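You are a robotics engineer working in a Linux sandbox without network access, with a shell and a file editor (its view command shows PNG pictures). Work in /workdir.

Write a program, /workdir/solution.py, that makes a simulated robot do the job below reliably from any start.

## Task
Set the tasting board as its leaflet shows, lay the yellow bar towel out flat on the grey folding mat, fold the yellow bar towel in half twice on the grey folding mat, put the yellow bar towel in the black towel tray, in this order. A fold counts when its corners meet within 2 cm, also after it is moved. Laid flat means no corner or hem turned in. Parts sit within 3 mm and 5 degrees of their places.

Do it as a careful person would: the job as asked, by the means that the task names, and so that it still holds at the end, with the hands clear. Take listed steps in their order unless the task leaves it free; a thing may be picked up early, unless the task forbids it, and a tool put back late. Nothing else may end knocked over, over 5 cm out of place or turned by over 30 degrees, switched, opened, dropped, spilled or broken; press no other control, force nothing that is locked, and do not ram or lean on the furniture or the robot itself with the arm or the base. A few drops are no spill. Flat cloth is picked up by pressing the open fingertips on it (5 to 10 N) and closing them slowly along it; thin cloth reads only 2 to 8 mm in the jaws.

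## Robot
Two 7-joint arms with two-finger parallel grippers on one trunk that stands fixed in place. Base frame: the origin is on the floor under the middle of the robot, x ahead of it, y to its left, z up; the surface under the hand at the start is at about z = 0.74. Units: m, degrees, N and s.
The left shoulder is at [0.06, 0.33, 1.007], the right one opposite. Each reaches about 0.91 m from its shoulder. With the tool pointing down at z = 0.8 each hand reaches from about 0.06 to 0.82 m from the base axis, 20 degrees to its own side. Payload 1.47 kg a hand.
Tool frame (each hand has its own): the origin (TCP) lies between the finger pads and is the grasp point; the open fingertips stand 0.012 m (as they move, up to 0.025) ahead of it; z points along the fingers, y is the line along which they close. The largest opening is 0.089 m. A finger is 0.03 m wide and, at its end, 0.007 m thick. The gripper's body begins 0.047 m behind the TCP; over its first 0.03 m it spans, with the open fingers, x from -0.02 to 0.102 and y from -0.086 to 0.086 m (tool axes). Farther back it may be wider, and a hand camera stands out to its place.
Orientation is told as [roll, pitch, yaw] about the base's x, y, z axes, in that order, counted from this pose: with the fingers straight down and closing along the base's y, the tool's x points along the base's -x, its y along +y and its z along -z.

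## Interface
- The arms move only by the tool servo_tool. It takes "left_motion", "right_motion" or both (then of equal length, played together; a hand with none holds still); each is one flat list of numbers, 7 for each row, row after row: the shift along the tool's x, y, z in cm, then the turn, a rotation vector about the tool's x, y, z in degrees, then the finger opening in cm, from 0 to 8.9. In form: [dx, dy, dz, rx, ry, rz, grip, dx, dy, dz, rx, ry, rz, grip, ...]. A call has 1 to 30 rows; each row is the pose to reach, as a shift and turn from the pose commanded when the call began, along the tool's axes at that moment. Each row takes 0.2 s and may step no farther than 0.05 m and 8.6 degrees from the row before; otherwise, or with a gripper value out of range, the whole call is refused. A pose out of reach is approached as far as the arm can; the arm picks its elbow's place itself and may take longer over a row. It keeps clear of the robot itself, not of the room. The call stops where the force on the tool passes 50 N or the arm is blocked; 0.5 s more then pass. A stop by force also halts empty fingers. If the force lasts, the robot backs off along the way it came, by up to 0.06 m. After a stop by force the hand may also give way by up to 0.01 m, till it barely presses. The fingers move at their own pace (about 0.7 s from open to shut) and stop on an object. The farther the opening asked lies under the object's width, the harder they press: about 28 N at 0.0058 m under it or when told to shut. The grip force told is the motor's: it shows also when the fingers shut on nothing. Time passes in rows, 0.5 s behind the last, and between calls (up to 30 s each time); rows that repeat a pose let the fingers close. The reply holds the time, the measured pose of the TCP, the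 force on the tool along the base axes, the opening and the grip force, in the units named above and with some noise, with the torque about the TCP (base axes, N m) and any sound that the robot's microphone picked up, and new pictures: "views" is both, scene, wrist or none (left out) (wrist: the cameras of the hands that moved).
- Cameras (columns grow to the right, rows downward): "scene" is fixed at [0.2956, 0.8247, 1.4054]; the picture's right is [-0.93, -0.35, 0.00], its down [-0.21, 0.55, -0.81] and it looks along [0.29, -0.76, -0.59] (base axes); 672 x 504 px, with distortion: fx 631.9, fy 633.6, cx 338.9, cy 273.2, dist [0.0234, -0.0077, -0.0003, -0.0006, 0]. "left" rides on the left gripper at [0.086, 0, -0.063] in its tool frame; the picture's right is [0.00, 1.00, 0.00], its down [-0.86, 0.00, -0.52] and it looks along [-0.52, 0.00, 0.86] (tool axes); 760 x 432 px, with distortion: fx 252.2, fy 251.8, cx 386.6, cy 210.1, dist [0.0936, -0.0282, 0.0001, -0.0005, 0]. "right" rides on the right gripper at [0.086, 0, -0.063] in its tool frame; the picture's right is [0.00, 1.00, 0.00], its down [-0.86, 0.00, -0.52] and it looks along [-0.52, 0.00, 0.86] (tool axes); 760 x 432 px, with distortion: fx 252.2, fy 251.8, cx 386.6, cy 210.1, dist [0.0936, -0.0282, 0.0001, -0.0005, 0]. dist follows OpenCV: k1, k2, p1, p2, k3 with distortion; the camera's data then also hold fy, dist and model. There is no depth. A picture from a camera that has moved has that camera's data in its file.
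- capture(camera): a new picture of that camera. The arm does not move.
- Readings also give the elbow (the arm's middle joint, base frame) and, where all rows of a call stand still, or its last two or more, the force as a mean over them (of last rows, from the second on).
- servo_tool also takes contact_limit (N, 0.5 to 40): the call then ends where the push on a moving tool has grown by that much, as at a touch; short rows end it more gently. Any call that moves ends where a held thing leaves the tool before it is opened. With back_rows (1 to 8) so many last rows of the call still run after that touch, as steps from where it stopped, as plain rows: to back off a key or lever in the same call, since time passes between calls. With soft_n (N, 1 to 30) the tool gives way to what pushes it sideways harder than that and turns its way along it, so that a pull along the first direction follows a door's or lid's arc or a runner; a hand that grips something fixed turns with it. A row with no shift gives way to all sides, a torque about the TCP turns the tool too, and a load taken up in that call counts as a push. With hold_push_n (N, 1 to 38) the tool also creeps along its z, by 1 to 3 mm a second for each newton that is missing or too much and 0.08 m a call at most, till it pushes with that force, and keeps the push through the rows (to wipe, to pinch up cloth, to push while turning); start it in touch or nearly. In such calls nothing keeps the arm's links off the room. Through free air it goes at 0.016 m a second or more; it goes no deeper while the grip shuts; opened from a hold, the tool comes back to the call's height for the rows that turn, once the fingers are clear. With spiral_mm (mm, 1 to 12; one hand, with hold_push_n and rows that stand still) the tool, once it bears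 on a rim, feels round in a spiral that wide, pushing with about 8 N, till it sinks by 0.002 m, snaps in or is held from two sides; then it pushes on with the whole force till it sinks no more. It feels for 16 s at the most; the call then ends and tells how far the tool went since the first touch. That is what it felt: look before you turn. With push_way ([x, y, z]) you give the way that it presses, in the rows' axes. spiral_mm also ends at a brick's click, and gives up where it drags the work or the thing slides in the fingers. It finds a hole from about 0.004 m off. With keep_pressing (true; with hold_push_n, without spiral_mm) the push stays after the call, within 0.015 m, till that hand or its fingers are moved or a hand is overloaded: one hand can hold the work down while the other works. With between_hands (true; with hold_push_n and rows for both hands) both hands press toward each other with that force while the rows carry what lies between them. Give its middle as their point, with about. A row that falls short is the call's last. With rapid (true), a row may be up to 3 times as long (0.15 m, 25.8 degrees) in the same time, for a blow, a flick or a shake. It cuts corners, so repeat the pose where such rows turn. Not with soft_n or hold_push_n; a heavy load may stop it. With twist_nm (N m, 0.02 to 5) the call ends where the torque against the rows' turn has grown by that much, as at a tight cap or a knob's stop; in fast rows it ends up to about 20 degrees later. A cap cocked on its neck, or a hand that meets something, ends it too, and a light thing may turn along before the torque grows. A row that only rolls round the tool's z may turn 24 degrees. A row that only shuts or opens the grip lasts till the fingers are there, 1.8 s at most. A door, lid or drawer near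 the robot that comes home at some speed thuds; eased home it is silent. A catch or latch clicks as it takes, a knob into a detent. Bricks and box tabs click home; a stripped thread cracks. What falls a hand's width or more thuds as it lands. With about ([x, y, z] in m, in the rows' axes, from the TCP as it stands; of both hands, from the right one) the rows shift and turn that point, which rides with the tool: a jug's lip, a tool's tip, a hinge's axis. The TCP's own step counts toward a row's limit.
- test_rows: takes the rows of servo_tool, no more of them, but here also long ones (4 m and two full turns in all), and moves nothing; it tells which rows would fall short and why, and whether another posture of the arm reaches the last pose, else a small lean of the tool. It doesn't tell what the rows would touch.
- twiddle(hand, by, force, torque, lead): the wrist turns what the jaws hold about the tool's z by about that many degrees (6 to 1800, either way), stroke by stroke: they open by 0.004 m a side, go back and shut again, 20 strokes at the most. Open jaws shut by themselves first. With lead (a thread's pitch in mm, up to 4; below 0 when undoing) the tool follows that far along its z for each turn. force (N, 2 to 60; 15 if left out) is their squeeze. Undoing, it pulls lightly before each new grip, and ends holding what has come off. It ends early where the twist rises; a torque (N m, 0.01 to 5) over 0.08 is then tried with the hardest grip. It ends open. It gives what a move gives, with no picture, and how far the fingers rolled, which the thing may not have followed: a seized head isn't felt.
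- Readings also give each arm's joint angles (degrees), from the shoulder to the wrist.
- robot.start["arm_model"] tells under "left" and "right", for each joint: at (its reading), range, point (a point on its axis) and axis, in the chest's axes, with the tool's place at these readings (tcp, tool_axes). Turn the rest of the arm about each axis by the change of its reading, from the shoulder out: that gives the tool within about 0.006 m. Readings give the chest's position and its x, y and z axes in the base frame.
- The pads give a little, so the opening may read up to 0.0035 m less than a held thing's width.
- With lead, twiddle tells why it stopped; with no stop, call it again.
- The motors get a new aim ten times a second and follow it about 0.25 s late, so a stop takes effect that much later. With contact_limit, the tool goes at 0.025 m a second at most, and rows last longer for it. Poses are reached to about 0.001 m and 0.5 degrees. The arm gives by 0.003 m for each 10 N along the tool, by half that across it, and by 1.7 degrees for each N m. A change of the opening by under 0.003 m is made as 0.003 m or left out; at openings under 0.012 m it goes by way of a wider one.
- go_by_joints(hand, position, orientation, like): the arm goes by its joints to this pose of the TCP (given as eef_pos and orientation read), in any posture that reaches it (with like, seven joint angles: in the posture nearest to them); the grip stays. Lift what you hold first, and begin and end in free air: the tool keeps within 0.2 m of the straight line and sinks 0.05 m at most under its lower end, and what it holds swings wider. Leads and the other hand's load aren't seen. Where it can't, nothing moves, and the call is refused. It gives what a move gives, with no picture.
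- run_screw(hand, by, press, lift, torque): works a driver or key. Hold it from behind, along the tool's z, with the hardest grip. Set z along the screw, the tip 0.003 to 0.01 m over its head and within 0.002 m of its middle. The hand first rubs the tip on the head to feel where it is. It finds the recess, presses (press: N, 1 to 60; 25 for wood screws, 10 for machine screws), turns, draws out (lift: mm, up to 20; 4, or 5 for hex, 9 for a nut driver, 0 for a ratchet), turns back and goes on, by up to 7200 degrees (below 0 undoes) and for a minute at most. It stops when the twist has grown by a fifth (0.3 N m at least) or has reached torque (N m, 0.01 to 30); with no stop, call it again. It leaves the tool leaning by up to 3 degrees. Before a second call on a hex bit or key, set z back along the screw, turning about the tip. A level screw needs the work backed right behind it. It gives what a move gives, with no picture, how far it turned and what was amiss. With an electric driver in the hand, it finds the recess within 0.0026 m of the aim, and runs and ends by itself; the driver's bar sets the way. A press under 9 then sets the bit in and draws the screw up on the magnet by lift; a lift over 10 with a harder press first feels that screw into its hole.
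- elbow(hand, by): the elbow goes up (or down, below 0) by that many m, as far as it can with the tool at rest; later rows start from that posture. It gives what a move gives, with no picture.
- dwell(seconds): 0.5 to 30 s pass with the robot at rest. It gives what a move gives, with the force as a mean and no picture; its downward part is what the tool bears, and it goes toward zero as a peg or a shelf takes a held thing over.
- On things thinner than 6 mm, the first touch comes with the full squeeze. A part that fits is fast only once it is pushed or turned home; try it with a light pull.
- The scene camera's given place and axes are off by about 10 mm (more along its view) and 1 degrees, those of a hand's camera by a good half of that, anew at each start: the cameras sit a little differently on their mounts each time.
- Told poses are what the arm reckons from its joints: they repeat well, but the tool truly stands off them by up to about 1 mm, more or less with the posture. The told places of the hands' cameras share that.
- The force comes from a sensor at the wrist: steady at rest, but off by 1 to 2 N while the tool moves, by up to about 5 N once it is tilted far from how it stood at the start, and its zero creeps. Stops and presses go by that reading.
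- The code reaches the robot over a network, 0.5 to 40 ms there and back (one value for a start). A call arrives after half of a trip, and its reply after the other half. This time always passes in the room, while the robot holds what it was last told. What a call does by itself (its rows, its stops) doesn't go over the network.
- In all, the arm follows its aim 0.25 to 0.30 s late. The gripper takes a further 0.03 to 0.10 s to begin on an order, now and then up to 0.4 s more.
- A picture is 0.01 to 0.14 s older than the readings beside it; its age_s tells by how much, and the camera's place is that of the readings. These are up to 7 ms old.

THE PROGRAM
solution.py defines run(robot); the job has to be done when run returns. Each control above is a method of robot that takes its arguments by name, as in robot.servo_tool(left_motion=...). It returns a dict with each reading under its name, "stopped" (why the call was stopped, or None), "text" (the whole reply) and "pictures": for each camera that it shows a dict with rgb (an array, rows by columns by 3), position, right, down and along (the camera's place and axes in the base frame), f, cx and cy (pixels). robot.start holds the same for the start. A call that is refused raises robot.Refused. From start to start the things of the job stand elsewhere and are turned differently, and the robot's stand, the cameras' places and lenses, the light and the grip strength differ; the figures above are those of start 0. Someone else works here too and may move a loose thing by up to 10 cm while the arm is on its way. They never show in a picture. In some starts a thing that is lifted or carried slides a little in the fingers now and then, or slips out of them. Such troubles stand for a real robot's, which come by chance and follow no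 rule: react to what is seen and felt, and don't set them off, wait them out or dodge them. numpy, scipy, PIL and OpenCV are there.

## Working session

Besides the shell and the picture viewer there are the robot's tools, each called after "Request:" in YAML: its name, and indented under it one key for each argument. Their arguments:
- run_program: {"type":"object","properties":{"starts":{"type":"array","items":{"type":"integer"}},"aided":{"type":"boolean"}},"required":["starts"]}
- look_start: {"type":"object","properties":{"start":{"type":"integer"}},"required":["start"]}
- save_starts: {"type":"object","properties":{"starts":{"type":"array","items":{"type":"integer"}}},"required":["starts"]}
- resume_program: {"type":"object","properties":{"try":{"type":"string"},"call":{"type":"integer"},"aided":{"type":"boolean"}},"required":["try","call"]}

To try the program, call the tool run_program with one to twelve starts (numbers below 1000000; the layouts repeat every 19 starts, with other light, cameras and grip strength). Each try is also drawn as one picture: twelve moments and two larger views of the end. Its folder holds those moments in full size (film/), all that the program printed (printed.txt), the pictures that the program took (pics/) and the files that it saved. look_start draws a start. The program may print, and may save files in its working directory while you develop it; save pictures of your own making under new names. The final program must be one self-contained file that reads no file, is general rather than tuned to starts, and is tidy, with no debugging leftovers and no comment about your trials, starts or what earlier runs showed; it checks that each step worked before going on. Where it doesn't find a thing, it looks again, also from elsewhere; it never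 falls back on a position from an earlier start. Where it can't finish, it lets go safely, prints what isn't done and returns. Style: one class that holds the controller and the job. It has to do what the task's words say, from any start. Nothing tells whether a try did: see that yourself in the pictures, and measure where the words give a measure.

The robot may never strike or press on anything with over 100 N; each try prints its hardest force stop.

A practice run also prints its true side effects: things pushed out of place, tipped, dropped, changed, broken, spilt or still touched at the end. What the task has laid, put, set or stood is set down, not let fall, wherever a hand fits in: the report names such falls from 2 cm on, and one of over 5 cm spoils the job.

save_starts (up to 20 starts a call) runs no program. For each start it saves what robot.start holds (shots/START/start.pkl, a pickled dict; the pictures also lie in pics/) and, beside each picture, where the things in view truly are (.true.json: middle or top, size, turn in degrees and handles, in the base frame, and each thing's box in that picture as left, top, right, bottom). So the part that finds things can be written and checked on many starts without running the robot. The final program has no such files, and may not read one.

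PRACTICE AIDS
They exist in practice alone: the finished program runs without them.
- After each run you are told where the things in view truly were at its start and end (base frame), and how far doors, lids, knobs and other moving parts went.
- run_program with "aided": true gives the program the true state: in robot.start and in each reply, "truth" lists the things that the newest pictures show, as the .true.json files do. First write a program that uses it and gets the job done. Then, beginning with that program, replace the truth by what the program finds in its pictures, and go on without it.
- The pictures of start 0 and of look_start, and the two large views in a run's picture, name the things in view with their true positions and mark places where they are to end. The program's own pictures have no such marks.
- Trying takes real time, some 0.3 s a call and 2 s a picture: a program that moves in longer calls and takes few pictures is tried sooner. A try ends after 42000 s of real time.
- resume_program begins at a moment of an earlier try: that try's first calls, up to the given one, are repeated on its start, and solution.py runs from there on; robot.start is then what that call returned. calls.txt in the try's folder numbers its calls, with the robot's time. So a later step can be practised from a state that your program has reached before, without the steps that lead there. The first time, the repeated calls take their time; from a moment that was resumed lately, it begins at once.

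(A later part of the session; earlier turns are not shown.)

View /workdir/runs/187_start551/film.png

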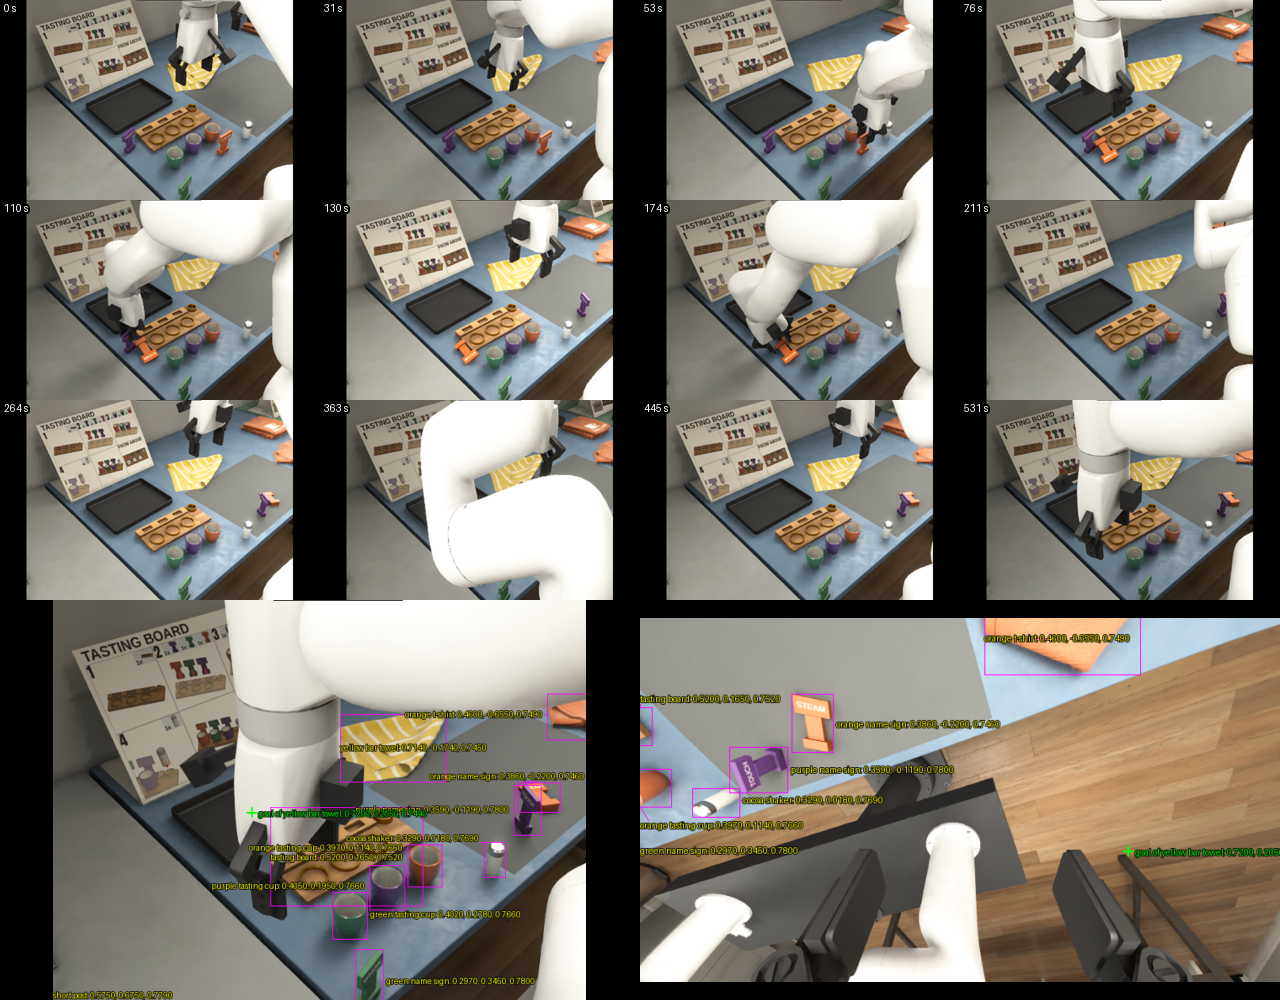

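```bash
cd /workdir; cat src/40_board.py; ls runs/187_start551/pics | grep png | wc -l
```

```text
    # ------------------------------------------------------------------ the tasting board

    def seat(self, name):
        return self.board @ frame(PARTS[name][2], z=PARTS[name][0]['floor'])

    def seated(self, name):
        """Whether the part was last seen standing in its place."""
        if not self.stands(name):
            return False
        offset = np.linalg.inv(self.seat(name)) @ self.parts[name]
        square = PARTS[name][0] is not SIGN or abs(wrap(heading(offset[:2, 0]), 180)) < 4
        return square and norm(offset[:3, 3]) < 0.0028

    def stands(self, name):
        """Whether the part was last seen standing on the table or on the floor of its seat."""
        return name in self.parts and self.parts[name][2, 2] > 1 - 1e-9

    def others(self, name=None):
        """Shapes and poses of all parts but the named one."""
        things = [(PARTS[other][0], pose) for other, pose in self.parts.items() if other != name]
        if self.held and self.held[0] != name:
            things.append((PARTS[self.held[0]][0], self.tool(LEFT) @ self.held[1]))
        return things

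    def fit_part(self, views, name, pose, slide=0, hiders=()):
        """Fit an upright part near a pose. A sign is tried at several places along its plate, and turns."""
        shape = PARTS[name][0]
        slack = 0.005, 0.005, 0, 0, 0, 8 * (shape is SIGN)
        best = self.fit(views, shape, pose, slack, slide=slide, hiders=hiders)
        for along, turn in ((0.004, 0), (-0.004, 0), (0, 9), (0, -9), (0.008, 0), (-0.008, 0)):
            if shape is SIGN and best[1] < 0.8:
                other = self.fit(views, shape, pose @ frame((along, 0), turn, 0), slack, slide=slide, hiders=hiders)
                best = max(best, other, key=lambda fit: fit[1])
        return best

    def fit_board(self, views, slide=0):
        """Bring the board's pose up to date; False if it isn't where it was."""
        pose, share = self.fit(views, BOARD, self.board, (0.01, 0.01, 0, 0, 0, 3), slide=slide, hiders=self.others())
        if share > 0.6:
            self.board = pose
        return share > 0.6

    def look_around(self, xy, yaws):
        """Close views of a place from several sides."""
        views = []
        for yaw in yaws:
            self.travel({LEFT: aim(xy + 0.03 * unit(yaw), 0.92, yaw, -8 * unit(yaw))}, grip=OPEN)
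            views.append(self.look(LEFT))
        return views

    def find_board(self, views):
        """Find the board. The first time, it also serves to calibrate the left hand's camera."""
        slack, fits, mount = (0.02, 0.02, 0, 0, 0, 5), [], self.mount[LEFT]
        poses = [pose for pose, _ in self.candidates(views, BOARD, None, 4)] + [self.board] * (self.board is not None)
        for pose, flip in itertools.product(poses, (0, 180)):
            turned = pose @ frame((0, 0), flip, 0)
            fits.append(self.fit(views, BOARD, turned, slack, slide=10, calibrate=self.board is None))
            self.mount[LEFT] = mount
        pose, share = max(fits, key=lambda fit: fit[1], default=(None, 0))
        if share > 0.3 and self.board is None:
            pose, share = self.calibrate(views + self.look_around(pose[:2, 3], (270, 180, 90)), BOARD, pose, slack)
        if share < (0.65 if self.board is None else 0.42):
            return False
        self.board = pose
        return True

    def find_part(self, views, name):
        """The pose of a part that stands in its seat or on the table, or None."""
        shape, colour, _ = PARTS[name]
        if self.coloured(views, name, self.seat(name)):
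            pose, share = self.fit_part(views, name, self.seat(name))
            if share > 0.48:
                return pose
        for pose, score in self.candidates(views, shape, colour, 4):
            pose, share = self.fit_part(views, name, pose)
            if share > 0.42 and share * score > 0.22 and self.coloured(views, name, pose):
                return pose
        return None

    def coloured(self, views, name, pose):
        """Whether what stands at a pose has the part's colour."""
        shape, colour, _ = PARTS[name]
        points = carry(pose, np.vstack([spots for _, _, spots in shape['clues'][:2]]))

        def amount(kind):
            return sum(self.sample(view[kind] * view['free'], self.project(view, points)).sum() for view in views)
        rivals = max(amount(other) for other in COLUMNS if other != colour)
        return amount(colour) > max(0.4 * rivals, 0.05 * amount('free'))

    def survey(self, wanted):
        """Find the board and the parts from above; look from other places too while a wanted one is missing."""
        views = []
        for shift, height in (((0, 0), 1.06), ((0.08, -0.1), 1.04), ((-0.04, 0.05), 1.02), ((0.15, 0), 1.08)):
            views = views[-2:]
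            for *xy, yaw in ((0.38, 0.19, 90), (0.45, 0.12, 180), (0.45, 0.38, 180), (0.38, 0.40, 270)):
                self.travel({LEFT: aim(vec(*xy) + shift, height, yaw)}, grip=None if self.held else OPEN)
                views.append(self.look(LEFT))
            if not self.find_board(views):
                continue
            found = {name: self.find_part(views, name) for name in PARTS if not (self.held and self.held[0] == name)}
            self.parts = {name: pose for name, pose in found.items() if pose is not None}
            for name in [name for name in found if name not in self.parts]:
                pose, share = self.search(views, name, PARTS_AREA)
                self.note('search', name, share, pose[:3, 3], pose[:3, 2])
                if share > 0.42:
                    self.parts[name] = pose
            if self.mat is None:
                self.mat = self.find_flat(views, MAT, 0.55)
            if self.mat is not None and all(name in self.parts for name in wanted):
                return views
        missing = [name for name in wanted if name not in self.parts] + ['board or the mat']
        raise RuntimeError(f'cannot find the {missing[0]}')

    def grips(self, name):
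        """The ways to take a part as it stands or lies: tool pose in the part's frame, width, and a bonus."""
        shape, down = PARTS[name][0], -self.parts[name][2, :3]
        if down[2] < -0.8:
            height = shape['hold'] + tip_length(shape['width'])
            return [(matrix(aim((0, 0), height, turn)), shape['width'], 0)
                    for turn in range(0, 360, 180 if shape is SIGN else 10)]
        grips = []
        for (height, width), side, lean in itertools.product(shape['waists'], (1, -1), (0, -25)):
            y = side * np.cross(down, (0, 0, 1))
            if shape is SIGN:
                y, width = (vec(side, 0, 0), width) if abs(down[0]) < 0.7 else (vec(0, side, 0), shape['width'])
            y /= norm(y)
            z = np.cross(np.cross(y, down), y)
            z /= norm(z)
            grip = np.eye(4)
            grip[:3, :3] = np.c_[np.cross(y, z), y, z] @ Rotation.from_euler('y', lean, degrees=True).as_matrix()
            depth = shape['depth'] + 0.015 * np.sin(np.radians(lean))
            grip[:3, 3] = (0, 0, height) + depth * z - tip_length(width) * grip[:3, 2]
            best = height == shape['waists'][0][0] and grip[2, 0] > 0
            if best or not lean:
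                grips.append((grip, width, 0.002 * best - lean * 2e-4))
        return grips

    def room(self, name, tool, opening):
        """The least gap between the open hand and the things around a part, and which thing that is."""
        things = {'board': carry(self.board, BOARD['clues'][0][2])}
        for other in self.parts.keys() - {name}:
            solids = [solid[::1 + len(solid) // 32] for solid in PARTS[other][0]['solids']]
            things[other] = carry(self.parts[other], np.vstack([np.vstack(s + s[:, None]) / 2 for s in solids]))
        tip = tip_length(opening)
        boxes = ((-0.015, 0.015, opening / 2 + 0.012, tip), (-0.02, 0.02, opening / 2 + 0.035, tip - 0.05),
                 (0, 0.102, 0.04, -0.047))
        gaps = []
        for other, points in things.items():
            x, y, z = carry(np.linalg.inv(tool), points).T
            gaps += [(np.max([low - x, x - high, abs(y) - half, z - end], 0).min(), other)
                     for low, high, half, end in boxes]
        return min(gaps)

    def choose_grip(self, name, skip=0):
        """The roomiest grip within reach (or a later one): pose in the part's frame, width, gap and nearest thing."""
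        ranked = []
        for grip, width, bonus in self.grips(name):
            middle = easy_yaw(LEFT, self.parts[name][:2, 3])
            pose = unmatrix(self.parts[name] @ grip, middle)
            gap, nearest = self.room(name, matrix(pose), width + PLAY)
            worth = min(gap, 0.015) + bonus * (gap > 0.003) - abs(pose[3] - middle) * 2e-5
            ranked.append((worth, pose, grip, width, gap, nearest))
        ranked.sort(key=lambda entry: -entry[0])
        ranked = (ranked * 3)[skip % 3:][:len(ranked)]
        for last in (False, True):
            for _, pose, *choice in ranked:
                if self.reaches(LEFT, aim(pose, 0.93, pose[3]), pose):
                    return choice
            if not last:
                self.untangle(LEFT, ranked[0][1][3])
        return ranked[0][2:]

    def close_on(self, name, grip, width, short=0.004):
        """Feel down to a grip, which may end that much short, and shut. Returns whether the part is held."""
        goal = unmatrix(self.parts[name] @ grip, self.told[LEFT][3])
        if self.feel(LEFT, goal, 3, pace=0.005):
            self.go(LEFT, self.shifted(LEFT, up=0.0007 + tip_length(width) - tip_length(width + PLAY)))
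        if norm(self.pose(LEFT)[:3] - goal[:3]) < short:
            self.play({LEFT: [(self.told[LEFT], w) for w in (max(width + 0.004, 0.013), *[max(width - 0.008, 0)] * 3)]})
            if -0.0045 < self.width(LEFT) - width < 0.004:
                in_hand = np.linalg.inv(self.tool(LEFT)) @ self.parts.pop(name)
                in_hand[1, 3] = 0
                self.held = name, in_hand
                return True
        self.go(LEFT, grip=width + PLAY, rest=3)
        return False

    def take_part(self, name):
        """Take a standing part by its top; False if it was gone or the fingers missed it."""
        def above(z, turn=0):
            pose = unmatrix(self.parts[name] @ grip, yaw)
            return aim(pose, z, pose[3] + turn)

        shape = PARTS[name][0]
        grip, width, _, _ = self.choose_grip(name)
        middle = easy_yaw(LEFT, self.parts[name][:2, 3])
        yaw = unmatrix(self.parts[name] @ grip, middle)[3]
        self.travel({LEFT: above(0.88, 50 * np.sign(middle - yaw) * (shape is SIGN))}, clear=0.9, grip=OPEN)
        views = []
        for last in (False, True):
            views.append(self.look(LEFT))
            pose, share = self.fit_part(views, name, self.parts[name], slide=0 if last else 5)
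            self.note('take', name, share, (pose - self.parts[name])[:2, 3] * 1000)
            if share < 0.45 or not self.coloured(views[-1:], name, pose):
                return False
            self.parts[name] = pose
            if not last:
                self.go(LEFT, above(0.875), grip=width + PLAY, rest=2)
                self.go(LEFT, above(pose[2, 3] + shape['height'] + 0.036), rest=1)
        self.go(LEFT, above(self.pose(LEFT)[2]))
        return self.close_on(name, grip, width)

    def take_fallen(self, name, attempt):
        """Take a part that lies or leans, after clearing away a part that is in the way."""
        shape = PARTS[name][0]
        xy = carry(self.parts[name], (0, 0, shape['height'] / 2))[:2]
        views = self.look_around(xy, easy_yaw(LEFT, xy) + vec(110, 0, -110) + 25 * (attempt % 3 - 1))
        pose, share = self.search(views, name, np.c_[xy - 0.07, xy + 0.07])
        self.note('fallen', name, share, pose[:3, 3], pose[:3, 2])
        if share < 0.4:
            return False
        self.parts[name] = pose
        grip, width, gap, nearest = self.choose_grip(name, attempt)
        self.note('grip', width, gap, nearest, unmatrix(pose @ grip, 180))
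        if gap < 0.001 and self.stands(nearest):
            if self.take_part(nearest):
                self.put_aside()
            return False
        behind = unmatrix(pose @ grip @ frame((0, 0), z=-0.05), easy_yaw(LEFT, xy))
        self.travel({LEFT: behind}, grip=width + PLAY)
        return self.close_on(name, grip, width, short=shape['depth'] + 0.002)

    def put_aside(self):
        """Put the held part on a free spot of the mat: standing if the grip allows it, else lying ready for that."""
        name, in_hand = self.held
        shape = PARTS[name][0]
        tilt = np.degrees(np.arctan2(in_hand[0, 2], -in_hand[2, 2]))
        stand = -30 < tilt < 74
        lean = tilt if stand else np.clip(tilt - 90 * np.sign(tilt), -25, 65)
        yaw = 150 if tilt > -30 else -30
        around = np.vstack([carry(self.board, BOARD['clues'][0][2])] + [pose[:3, 3] for pose in self.parts.values()])
        spots = sorted((vec(x, y) for x in (0.36, 0.42, 0.48) for y in np.arange(-0.06, -0.25, -0.02)),
                       key=lambda spot: norm(spot - SHOULDER[LEFT]))
        spot = max(spots, key=lambda spot: min(norm(around[:, :2] - spot, axis=1).min(), 0.14,
                                               norm(around[:, :2] - spot - 0.15 * unit(150), axis=1).min() + 0.04))
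        down = aim(spot, 0, yaw, -lean * unit(yaw))
        down[:2] += spot - carry(matrix(down) @ in_hand, (0, 0, shape['height']))[:2]
        down[2] = TABLE - carry(matrix(down) @ in_hand, np.vstack(shape['solids']))[:, 2].min()
        self.note('aside', name, tilt, down)
        if self.travel({LEFT: down + (0, 0, 0.025, 0, 0, 0)}) or self.width(LEFT) > self.grip[LEFT] + 0.003:
            self.feel(LEFT, aim(self.told[LEFT], down[2] - 0.01, yaw, self.told[LEFT][4:]), 2.5, pace=0.003)
            pose = self.tool(LEFT) @ in_hand
            self.parts[name] = frame(pose[:2, 3], heading(pose[:2, 0])) if stand else pose
            self.go(LEFT, grip=max(self.width(LEFT) + PLAY, 0.07), rest=4)
            self.go(LEFT, unmatrix(self.tool(LEFT) @ frame((0, 0), z=-0.06), yaw), pace=0.02)
        self.held = None

    def check_held(self, view):
        """See how the part sits in the fingers now, as it may have slid down; False if it is no longer there."""
        name, in_hand = self.held
        shape = PARTS[name][0]
        if self.width(LEFT) < shape['width'] - 0.005:
            return False
        slack = 0.001, 0.001, 0.001, 0.5, 0.5, 0.5 * (shape is SIGN)
        fits = [self.fit([view], shape, frame((0, 0), z=-drop) @ view['tool'] @ in_hand, slack)
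                for drop in np.arange(0, 0.02, 0.002)]
        pose, _ = max([(fits[0][0], fits[0][1] + 0.1)] + fits, key=lambda fit: fit[1])
        self.note('held', name, _, (np.linalg.inv(view['tool']) @ pose - in_hand)[:3, 3] * 1000)
        self.held = name, np.linalg.inv(view['tool']) @ pose
        return True

    def seat_yaw(self, name):
        """The hand's yaw at a part's place: its fingers close across the board."""
        middle = easy_yaw(LEFT, self.seat(name)[:2, 3])
        return middle + wrap(heading(self.board[:2, 0]) - middle, 180)

    def over_seat(self, name, yaw, gap):
        """The hand's pose that holds the part upright with its foot that far over its seat."""
        in_hand = self.held[1]
        part = matrix(aim((0, 0), 0, yaw)) @ in_hand
        turn = heading(part[:2, 0]) - heading(self.board[:2, 0])
        if PARTS[name][0] is SIGN:
            turn -= wrap(turn, 180)
        return unmatrix(self.seat(name) @ frame((0, 0), turn, gap) @ np.linalg.inv(in_hand), yaw)

    def seat_part(self, name):
        """Carry the held part to its place and set it down there; False if it was lost or doesn't go in."""
        shape = PARTS[name][0]
        for _ in range(5):
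            yaw = self.seat_yaw(name)
            over = self.over_seat(name, yaw, shape['rim'] + 0.012)
            far = norm(self.pose(LEFT)[:2] - over[:2]) > 0.006 or abs(self.pose(LEFT)[3] - over[3]) > 5
            self.travel({LEFT: over}, clear=self.over_seat(name, yaw, 0.092)[2] if far else 0)
            view = self.look(LEFT)
            if not self.check_held(view):
                return False
            if not self.fit_board([view], slide=4):
                self.survey([])
                continue
            self.go(LEFT, self.over_seat(name, yaw, shape['rim'] + 0.004), pace=0.01, rest=1)
            self.go(LEFT, self.over_seat(name, yaw, shape['rim'] + 0.002))
            self.feel(LEFT, self.over_seat(name, yaw, -0.004), 2.5, pace=0.002)
            gap = self.pose(LEFT)[2] - self.over_seat(name, yaw, 0)[2]
            self.note('gap', name, gap * 1000, self.reading['left_force'])
            if gap < 0.45 * shape['rim']:
                self.go(LEFT, grip=shape['width'] + PLAY - 0.002, rest=3)
                self.held, self.parts[name] = None, self.seat(name)
                self.go(LEFT, self.shifted(LEFT, up=0.03), aim(self.told[LEFT], 0.885, self.told[LEFT][3]), pace=0.02)
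                return True
        self.put_aside()
        return False

    def confirm(self, name):
        """Whether a close look shows the part standing in its place."""
        self.travel({LEFT: aim(self.seat(name)[:2, 3], 0.885, self.seat_yaw(name))}, clear=0.885, grip=OPEN)
        self.go(LEFT, rest=2)
        view = self.look(LEFT)
        pose, share = self.fit_part([view], name, self.seat(name))
        self.note('set', name, share, (pose - self.seat(name))[:2, 3] * 1000)
        if share > 0.5 and self.fit_board([view]) and self.coloured([view], name, pose):
            self.parts[name] = pose
            return self.seated(name)
        return False

    def set_part(self, name):
        """Bring a part to its place. Returns whether it was not there yet."""
        misses = 0
        for turn in range(10):
            if name not in self.parts and not self.confirm(name) and name not in self.parts:
                self.survey([name])
            if self.seated(name) or norm((self.parts[name] - self.seat(name))[:3, 3]) < 0.015 and self.confirm(name):
                return turn > 0
            if not self.stands(name) or misses % 3 == 2:
                if self.take_fallen(name, misses):
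                    self.put_aside()
                    misses = 0
                    continue
            elif self.take_part(name) and self.seat_part(name) and self.confirm(name):
                return True
            misses += 1
            self.held = None
            self.parts.pop(name, None)
        raise RuntimeError(f'the {name} is not in its place')

    def set_board(self):
        """Put every part in its place, and look the board over till that needs no more handling."""
        for _ in range(4):
            self.survey([name for name in PARTS if not self.seated(name)])
            if not any([self.set_part(name) for name in PARTS]):
                return
        raise RuntimeError('not every part stays in its place')
78
```

```bash
cd /workdir; cat src/30_see.py; grep -n "AREA" src/10_things.py; ls runs/187_start551/pics | grep png | tr '\n' ' '
```

```text
    # ------------------------------------------------------------------ pictures

    def look(self, camera):
        return self.view(self.robot.capture(camera=camera)['pictures'][camera], camera)

    def view(self, picture, camera):
        """A picture with its camera's data and colour maps. The grey fingers tell the camera's colour cast."""
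        view = dict(picture, camera=camera, tool=self.tool(camera), width=self.width(camera))
        view['axes'] = np.array([picture['right'], picture['down'], picture['along']])
        view['free'] = ~self.shadow(view, [(self.fingers(view['width']), view['tool'])])
        image = cv2.GaussianBlur(picture['rgb'].astype(np.float32), (0, 0), 0.7)
        self.greys[camera].append(np.median(image[ndimage.binary_erosion(~view['free'], iterations=10)], 0) + 1)
        cast = np.median([grey / grey.mean() for grey in self.greys[camera]], 0) / FINGER_COLOUR
        view['image'] = image / np.float32(cast / cast.mean()) ** 0.8
        hue, sat, _ = cv2.split(cv2.cvtColor(view['image'] / 255, cv2.COLOR_RGB2HSV))
        value = image.max(2) / 255
        hue -= 8 * ramp(value, 0.92, 1) * (hue < 36)    # Glare turns orange toward yellow.
        for name, (middle, spread, least) in HUES.items():
            view[name] = ramp(abs(wrap(hue - middle)), 1.5 * spread, spread) * ramp(sat, least / 2, least)
        view['white'] = ramp(sat, 0.24, 0.12) * ramp(value, 0.2, 0.35)
        weakest = view['image'].min(2)
        view['pale'] = view['white'] * ramp(weakest / np.percentile(weakest, 99.8), 0.4, 0.9)
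        red, _, blue = cv2.split(view['image'])
        cool = (blue - red) / (blue + red + 30)
        view['blue'] = ramp(cool - np.percentile(cool, 90), -0.11, -0.05)
        view['dark'] = ramp(value / np.percentile(value, 70), 0.9, 0.4)
        slopes = [cv2.Sobel(view['image'], -1, *way) for way in ((1, 0), (0, 1))]
        view['edge'] = ramp(norm(np.dstack(slopes), axis=2) / 8, 3, 15)
        return view

    @staticmethod
    def fingers(width):
        """The shape of the fingers in the tool's frame."""
        tip = tip_length(width)
        return {'solids': [np.array([(x, side * (width / 2 + y), tip - back)
                                     for back, thick in ((0, 0.007), (0.04, 0.02), (0.075, 0.04))
                                     for x in (-0.015, 0.015) for y in (0, thick)]) for side in (1, -1)]}

    def project(self, view, points, mount=None):
        """Pixels of points of the base frame; mount is the camera's offset from its told place."""
        mount = self.mount[view['camera']] if mount is None else mount
        seen = (np.asarray(points) - view['position']) @ view['axes'].T - mount[3:]
        seen = seen @ cv2.Rodrigues(mount[:3])[0]
        depth = np.maximum(seen[..., 2], 1e-3)
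        x, y = seen[..., 0] / depth, seen[..., 1] / depth
        k1, k2, p1, p2, _ = view['dist']
        r2 = np.minimum(x * x + y * y, 3.2)
        gain = 1 + k1 * r2 + k2 * r2 * r2
        return np.stack([view['f'] * (x * gain + 2 * p1 * x * y + p2 * (r2 + 2 * x * x)) + view['cx'],
                         view['fy'] * (y * gain + p1 * (r2 + 2 * y * y) + 2 * p2 * x * y) + view['cy']], -1)

    @staticmethod
    def sample(image, pixels):
        pixels = np.atleast_2d(pixels).astype(np.float32)
        flat = pixels.ndim == 2
        values = cv2.remap(image.astype(np.float32, copy=False), pixels[None] if flat else pixels,
                           None, cv2.INTER_LINEAR)
        return values[0] if flat else values

    def shadow(self, view, things, margin=3):
        """Mask of the pixels that the given (shape, pose) pairs cover."""
        mask = np.zeros(view['rgb'].shape[:2], np.uint8)
        for shape, pose in things:
            for solid in shape['solids']:
                pixels = np.clip(self.project(view, carry(pose, solid)), -5000, 5000)
                cv2.fillConvexPoly(mask, cv2.convexHull(pixels.round().astype(np.int32)), 1)
        return cv2.dilate(mask, np.ones((2 * margin + 1,) * 2, np.uint8)) > 0

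    def outline(self, view, shape, pose):
        """Short pieces (start, end; own frame) of the edges that a shape shows in a view."""
        def pieces(line):
            counts = np.ceil(norm(np.diff(line, axis=0), axis=1) / shape['step'] + 1e-9).astype(int)
            marks = np.r_[0, np.cumsum(counts)]
            cuts = np.stack([np.interp(np.arange(marks[-1] + 1), marks, column) for column in line.T], 1)
            return np.stack([cuts[:-1], cuts[1:]], 1)

        def outside(edges, covers):
            for j in covers:
                corners = pixels[j][hulls[j]]
                sides = np.roll(corners, -1, 0) - corners
                offsets = self.project(view, carry(pose, edges.mean(1)))[:, None] - corners
                beyond = offsets[..., 0] * sides[:, 1] - offsets[..., 1] * sides[:, 0]
                edges = edges[(beyond > 0.3 * norm(sides, axis=1)).any(1)]
            return edges

        solids = shape['solids']
        pixels = [self.project(view, carry(pose, solid)).astype(np.float32) for solid in solids]
        hulls = [cv2.convexHull(corners, returnPoints=False).ravel() for corners in pixels]
        every = range(len(solids))
        return np.concatenate(
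            [outside(pieces(line), [j for j in every if solids[j][0, 2] >= line[0, 2]]) for line in shape['lines']]
            + [outside(pieces(solids[i][np.r_[hulls[i], hulls[i][0]]]), [j for j in every if j != i]) for i in every])

    def match(self, view, edges, free, reach, slide):
        """For each piece of edge the nearest edge in the picture: its pixel, normal and weight."""
        start, end = self.project(view, edges).transpose(1, 0, 2)
        middle, along = (start + end) / 2, end - start
        normal = along[:, ::-1] * (1, -1) / (norm(along, axis=1, keepdims=True) + 1e-9)
        shown = (self.sample(free, middle) > 0.99) & (norm(along, axis=1) > 0.5)
        shown &= ((middle > 4) & (middle < vec(*free.shape[::-1]) - 5)).all(1)
        if slide and shown.any():
            shifts = np.array(list(itertools.product(range(-slide, slide + 1), repeat=2)))
            spots = middle[shown] + shifts[:, None]
            step = self.sample(view['image'], spots + normal[shown]) - self.sample(view['image'], spots - normal[shown])
            middle = middle + shifts[np.minimum(norm(step, axis=-1), 40).mean(1).argmax()]
        offsets = np.arange(-reach - 1, reach + 1.01, 0.5)
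        profile = self.sample(view['image'], middle[:, None] + normal[:, None] * offsets[:, None])
        slope = norm(profile[:, 2:] - profile[:, :-2], axis=-1)
        before, here, after, offsets = slope[:, :-2], slope[:, 1:-1], slope[:, 2:], offsets[2:-2]
        peak = (here >= before) & (here >= after)
        best = np.arange(len(here)), (np.minimum(here, 30) * peak * np.exp(-(offsets / reach) ** 2)).argmax(1)
        bend = np.minimum(before[best] - 2 * here[best] + after[best], -1e-3)
        offset = offsets[best[1]] + 0.25 * (before[best] - after[best]) / bend * peak[best]
        weight = ramp(here[best], 3, 12) * peak[best]
        return (middle + normal * offset[:, None])[shown], normal[shown], weight[shown], shown

    def fit(self, views, shape, pose, slack, reaches=(4, 3, 2, 2, 1.5), slide=0, hiders=(), calibrate=False):
        """Move a shape till its edges lie on those in the views.

        slack tells how far it may go along and about its own axes (m, degrees). With calibrate, the
        camera's mount is fitted too. Returns the pose and the share of its edges that were found,
        counted in the direction that has fewest.
        """
        def moved(x):
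            step = np.eye(4)
            step[:3, :3], step[:3, 3] = cv2.Rodrigues(np.radians(x[3:6]))[0], x[:3]
            return pose @ step

        def misfit(x):
            return np.concatenate([((self.project(view, carry(moved(x), points), x[6:]) - found) * normal).sum(1)
                                   for view, points, found, normal, _ in matches])

        camera = views[0]['camera']
        frees = [view['free'] & ~self.shadow(view, hiders) for view in views]
        scale = np.r_[slack, np.full(6, 0.01 * calibrate)]
        loose = np.flatnonzero(scale)
        x = np.r_[np.zeros(6), self.mount[camera]]
        for stage, reach in enumerate(reaches):
            matches = []
            for view, free in zip(views, frees):
                edges = self.outline(view, shape, moved(x))
                *found, shown = self.match(view, carry(moved(x), edges), free, reach, slide * (stage == 0))
                matches.append((view, edges[shown].mean(1), *found))
            weight = np.concatenate([m[-1] for m in matches])
            if weight.sum() < 8:
                return pose, 0.0
            for turn in range(3):
                error = misfit(x)
                trust = weight if slide and stage == turn == 0 else weight / (1 + (3 * error / reach) ** 2)
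                slopes = np.stack([(misfit(x + 1e-3 * scale * (np.arange(12) == i)) - error) * 1e3 for i in loose], 1)
                x[loose] -= scale[loose] * np.linalg.solve(
                    slopes.T * trust @ slopes + np.eye(len(loose)),
                    slopes.T * trust @ error + x[loose] / scale[loose])
            self.mount[camera] = x[6:].copy()
        normals = np.concatenate([m[3] for m in matches])
        found = normals.T * (weight * ramp(abs(misfit(x)), 1.2, 0.6)) @ normals
        return moved(x), float(np.linalg.eigvals(np.linalg.solve(normals.T @ normals + np.eye(2), found)).real.min())

    def level(self, view, image, area, height, cell):
        """An image of a view as it falls on a level plane; rows go along x, columns along y."""
        xs, ys = (np.arange(low, high, cell) for low, high in area)
        points = np.stack(np.broadcast_arrays(xs[:, None], ys[None], TABLE + height), -1)
        return self.sample(image, self.project(view, points))

    def candidates(self, views, shape, colour, count):
        """The likeliest poses of a thing on the table, by the clues that all views share."""
        area, cell = shape['area'], shape['cell']
        layers = []
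        for kind, _, points in shape['clues']:
            seen, shown = (sum(self.level(view, image(view), area, points[0, 2], cell) for view in views)
                           for image in (lambda v: v[colour if kind == 'own' else kind] * v['free'],
                                         lambda v: v['free']))
            layers.append(seen / np.maximum(shown, min(3, len(views))))
        scores = []
        for turn in shape['turns']:
            score = 0
            for layer, (_, weight, points) in zip(layers, shape['clues']):
                cells = np.round(carry(frame((0, 0), turn), points)[:, :2] / cell).astype(int)
                half = abs(cells).max()
                kernel = np.zeros((2 * half + 1,) * 2, np.float32)
                np.add.at(kernel, tuple((cells + half).T), weight / len(points))
                score = score + cv2.filter2D(layer, -1, kernel)
            scores.append(score)
        best = np.max(scores, 0)
        peaks = np.argwhere((best == ndimage.maximum_filter(best, 11)) & (best > 0.1))
        peaks = sorted(map(tuple, peaks), key=lambda peak: -best[peak])[:count]
        return [(frame(np.array(area)[:, 0] + cell * vec(*peak),
                       shape['turns'][np.argmax([score[peak] for score in scores])]), best[peak])
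                for peak in peaks]

    def search(self, views, name, area):
        """Find a part in whatever pose it rests: a swarm of poses drifts toward those that suit its clues.

        Returns the pose and the share of its edges that were found.
        """
        def amount(kind, points):
            seen = sum(self.sample(layer, self.project(view, points)) for view, layer in zip(views, layers[kind]))
            return seen[..., 0] / np.maximum(seen[..., 1], 2)

        def rate(axes, feet):
            lowest = (np.vstack(shape['solids']) @ axes[:, 2].T + feet[:, 2]).min(0) - TABLE
            score = sum(weight * amount(kind, feet[:, None] + points @ axes.transpose(0, 2, 1)).mean(1)
                        for kind, weight, points in shape['body'])
            return score - 30 * np.maximum(abs(lowest - 0.01) - 0.011, 0) - 0.3 * (axes[:, 2, 2] < -0.8)

        def swarm(places):
            turns = Rotation.from_quat(self.dice.normal(size=(len(places), 4)))
            for spread in np.geomspace(1, 0.06, 14):
                kept = np.repeat(np.argsort(-rate(turns.as_matrix(), places - turns.apply(middle)))[:150], 8)
                noise = self.dice.normal(0, spread, (len(kept), 6))
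                noise[::8] = 0
                places = places[kept] + 0.008 * noise[:, :3]
                turns = turns[kept] * Rotation.from_rotvec(0.4 * noise[:, 3:])
            return places[0], turns[0]

        def settle(place, turn, slide=0):
            pose = np.eye(4)
            pose[:3, :3], pose[:3, 3] = turn.as_matrix(), place - turn.apply(middle)
            for slide in sorted({slide, 0}, reverse=True):
                pose, share = self.fit(views, {**shape, 'lines': []}, pose, slack, slide=slide, hiders=others)
            return rate(pose[None, :3, :3], pose[None, :3, 3])[0] * share, pose, share

        shape, colour, _ = PARTS[name]
        middle, slack = vec(0, 0, shape['height'] / 2), (0.003, 0.003, 0.003, 5, 5, 5 * (shape is SIGN))
        others = self.others(name)
        frees = [view['free'] & ~self.shadow(view, others, 0) for view in views]
        layers = {kind: [np.dstack([view[colour if kind == 'own' else kind] * free, free])
                         for view, free in zip(views, frees)] for kind, _, _ in shape['body']}
        main = shape['body'][0][0]
        places = self.dice.uniform(*np.array([*area, (TABLE + 0.004, TABLE + 0.05)]).T, (300, 300, 3))
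        around = np.mean([amount(main, places + (*0.04 * unit(way), 0)) for way in range(0, 360, 90)], 0)
        places = places.reshape(-1, 3)[np.argsort((around - amount(main, places)).ravel())[:400]]
        found = []
        for _ in range(8):
            near = places[norm(places - places[0], axis=1) < 0.04]
            found.append(settle(*swarm(near[self.dice.integers(len(near), size=3000)])))
            places = places[np.argsort(norm(places - places[0], axis=1) < 0.015, kind='stable')]
        # The clues hardly tell which way a squat part lies; its edges do.
        xy = carry(max(found, key=lambda entry: entry[0])[1], middle)[:2]
        found += [settle(vec(*xy, TABLE + shape['width'] / 2), Rotation.from_euler('xz', (90, way), degrees=True), 7)
                  for way in range(0, 360, 24)]
        return max(found, key=lambda entry: entry[0])[1:]

    def find_flat(self, views, shape, least):
        """The pose of the mat or the tray, or None if less than that share of its edges shows."""
        for pose, _ in self.candidates(views, shape, None, 3):
            pose, share = self.fit(views, shape, pose, (0.01, 0.01, 0, 0, 0, 3), hiders=self.others())
            if share > least:
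                return pose
        return None

    def calibrate(self, views, shape, pose, slack):
        """Fit a camera's mount along with a shape, from several beginnings. Returns the pose and its share."""
        camera, fits = views[0]['camera'], []
        for first in (12, 5):
            self.mount[camera], moved = np.zeros(6), pose
            for slide in (first, 6, 3):
                moved, share = self.fit(views, shape, moved, slack, slide=slide, hiders=self.others(), calibrate=True)
                fits.append((moved, share, self.mount[camera]))
        pose, share, self.mount[camera] = max(fits, key=lambda fit: fit[1])
        self.note('calibrate', share, self.mount[camera] * 1000)
        return pose, share

21:PARTS_AREA = (0.12, 0.84), (-0.30, 0.64)
40:    'solids': [], 'step': 0.005, 'turns': range(0, 180, 5), 'area': ((0.26, 0.84), PARTS_AREA[1]), 'cell': 0.0025,
58:    'step': 0.0025, 'turns': range(0, 180, 10), 'area': PARTS_AREA, 'cell': 0.0025,
75:    'lines': [circle(0.0231, 0.052)], 'step': 0.003, 'turns': [0], 'area': PARTS_AREA, 'cell': 0.0025,
85:    'lines': [circle(0.0102, 0.058)], 'step': 0.003, 'turns': [0], 'area': PARTS_AREA, 'cell': 0.0025,
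107:TOWEL_AREA, CELL = ((0.1, 1.0), (-0.7, 0.6)), 0.002
000_left.png 000_right.png 000_scene.png 007_left.png 009_left.png 012_left.png 014_left.png 017_left.png 019_left.png 022_left.png 026_left.png 029_left.png 036_left.png 039_left.png 043_left.png 046_left.png 048_left.png 051_left.png 054_left.png 056_left.png 059_left.png 065_left.png 068_left.png 081_left.png 084_left.png 087_left.png 090_left.png 092_left.png 095_left.png 097_left.png 100_left.png 117_left.png 119_left.png 122_left.png 136_left.png 138_left.png 141_left.png 144_left.png 146_left.png 150_left.png 152_left.png 154_left.png 157_left.png 159_left.png 161_left.png 163_left.png 167_left.png 169_left.png 171_left.png 173_left.png 176_left.png 178_left.png 180_left.png 183_left.png 187_left.png 189_left.png 191_left.png 193_left.png 196_left.png 198_left.png 200_left.png 203_left.png 207_left.png 209_left.png 211_left.png 213_left.png 216_left.png 218_left.png 220_left.png 222_left.png 226_left.png 228_left.png 230_left.png 232_left.png 235_left.png 237_left.png 239_left.png 241_left.png 
```

```bash
cd /workdir; python - <<'E'
import cv2,numpy as np
ims=[]
for n in '029 036 039 043 136 138 141 144 150 152 154 157'.split():
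    im=cv2.imread('runs/187_start551/pics/%s_left.png'%n); im=cv2.resize(im,None,fx=.8,fy=.8,interpolation=cv2.INTER_AREA); cv2.putText(im,n,(4,16),0,.5,(0,0,255),1); ims.append(im)
cv2.imwrite('tmp/a.png',np.vstack([np.hstack(ims[i:i+3]) for i in range(0,12,3)]))
E
cat runs/187_start551/pics/150_left.json; ls dev tmp | tr '\n' ' '; sed -n 25,50p runs/187_start551/calls.txt | tr '\n' ';'
```

```text
{"position": [0.5364, 0.1197, 1.1227], "right": [-0.0022, -1.0, 0.0016], "down": [-0.8557, 0.0027, 0.5174], "along": [-0.5174, -0.0003, -0.8557], "f": 252.2, "cx": 386.6, "cy": 210.1, "fy": 251.8, "dist": [0.0936, -0.0282, 0.0001, -0.0005, 0], "model": "radial", "age_s": 0.039}dev: __pycache__ b2.py base.py dbg.py ef.py vis.py x.py x_old.py x_scoop.py  tmp: 60_old.py 70_straddle.py G.pkl a.png after.py args b.png b.py bad.json bad6.json bl.py bl.sh board_share.py c1.py c2.py c3.py c4.py calls.py ch.py cl.py cs.py d15.pkl ds.py e.py e1.py e2.py e3.py e4.py e5.py ed.py edge.py ev.sh final.py final_v1.py final_v2.py g1.py g2.py g3.py g4.py g5.py hs.py j.py j1.py jt.py l.sh last.sh lay.py ld.py leaf.py lev.py lev2.py lg.sh lint.py m.sh m0.png m1.png m2.png meas.py mk.sh mont.py mv.py nips.py o.png pics.py reg.png reg.py reg.txt reg2.py reg3.py reg3_0.json reg3_1.json rp.py scene_tray.py sh.sh show.py sk.py sl.sh ss.py st.py st2.py st3.py stages.py surveys.json sv.py t1.py t10.py t11.py t12.py t2.py t3.py t4.py t5.py t6.py t7.py t8.py t9.py tab.py tag.py tl.sh tops.py tr.py trail.py ts.sh v.sh v1.py x.sh zc.py 25 53.4 s servo_tool;26 55.3 s servo_tool;27 58.4 s servo_tool;28 58.4 s capture;29 59.5 s servo_tool;30 60.6 s servo_tool;31 60.6 s capture;32 63.5 s servo_tool;33 64.8 s go_by_joints;34 64.9 s capture;35 68.9 s servo_tool;36 68.9 s capture;37 71.7 s servo_tool;38 71.8 s capture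;39 75.6 s servo_tool;40 75.6 s capture;41 86.5 s servo_tool;42 86.5 s capture;43 91.3 s servo_tool;44 91.4 s capture;45 96.2 s servo_tool;46 96.2 s capture;47 98.9 s test_rows;48 99.0 s test_rows;49 99.0 s test_rows;50 102.7 s servo_tool;
```

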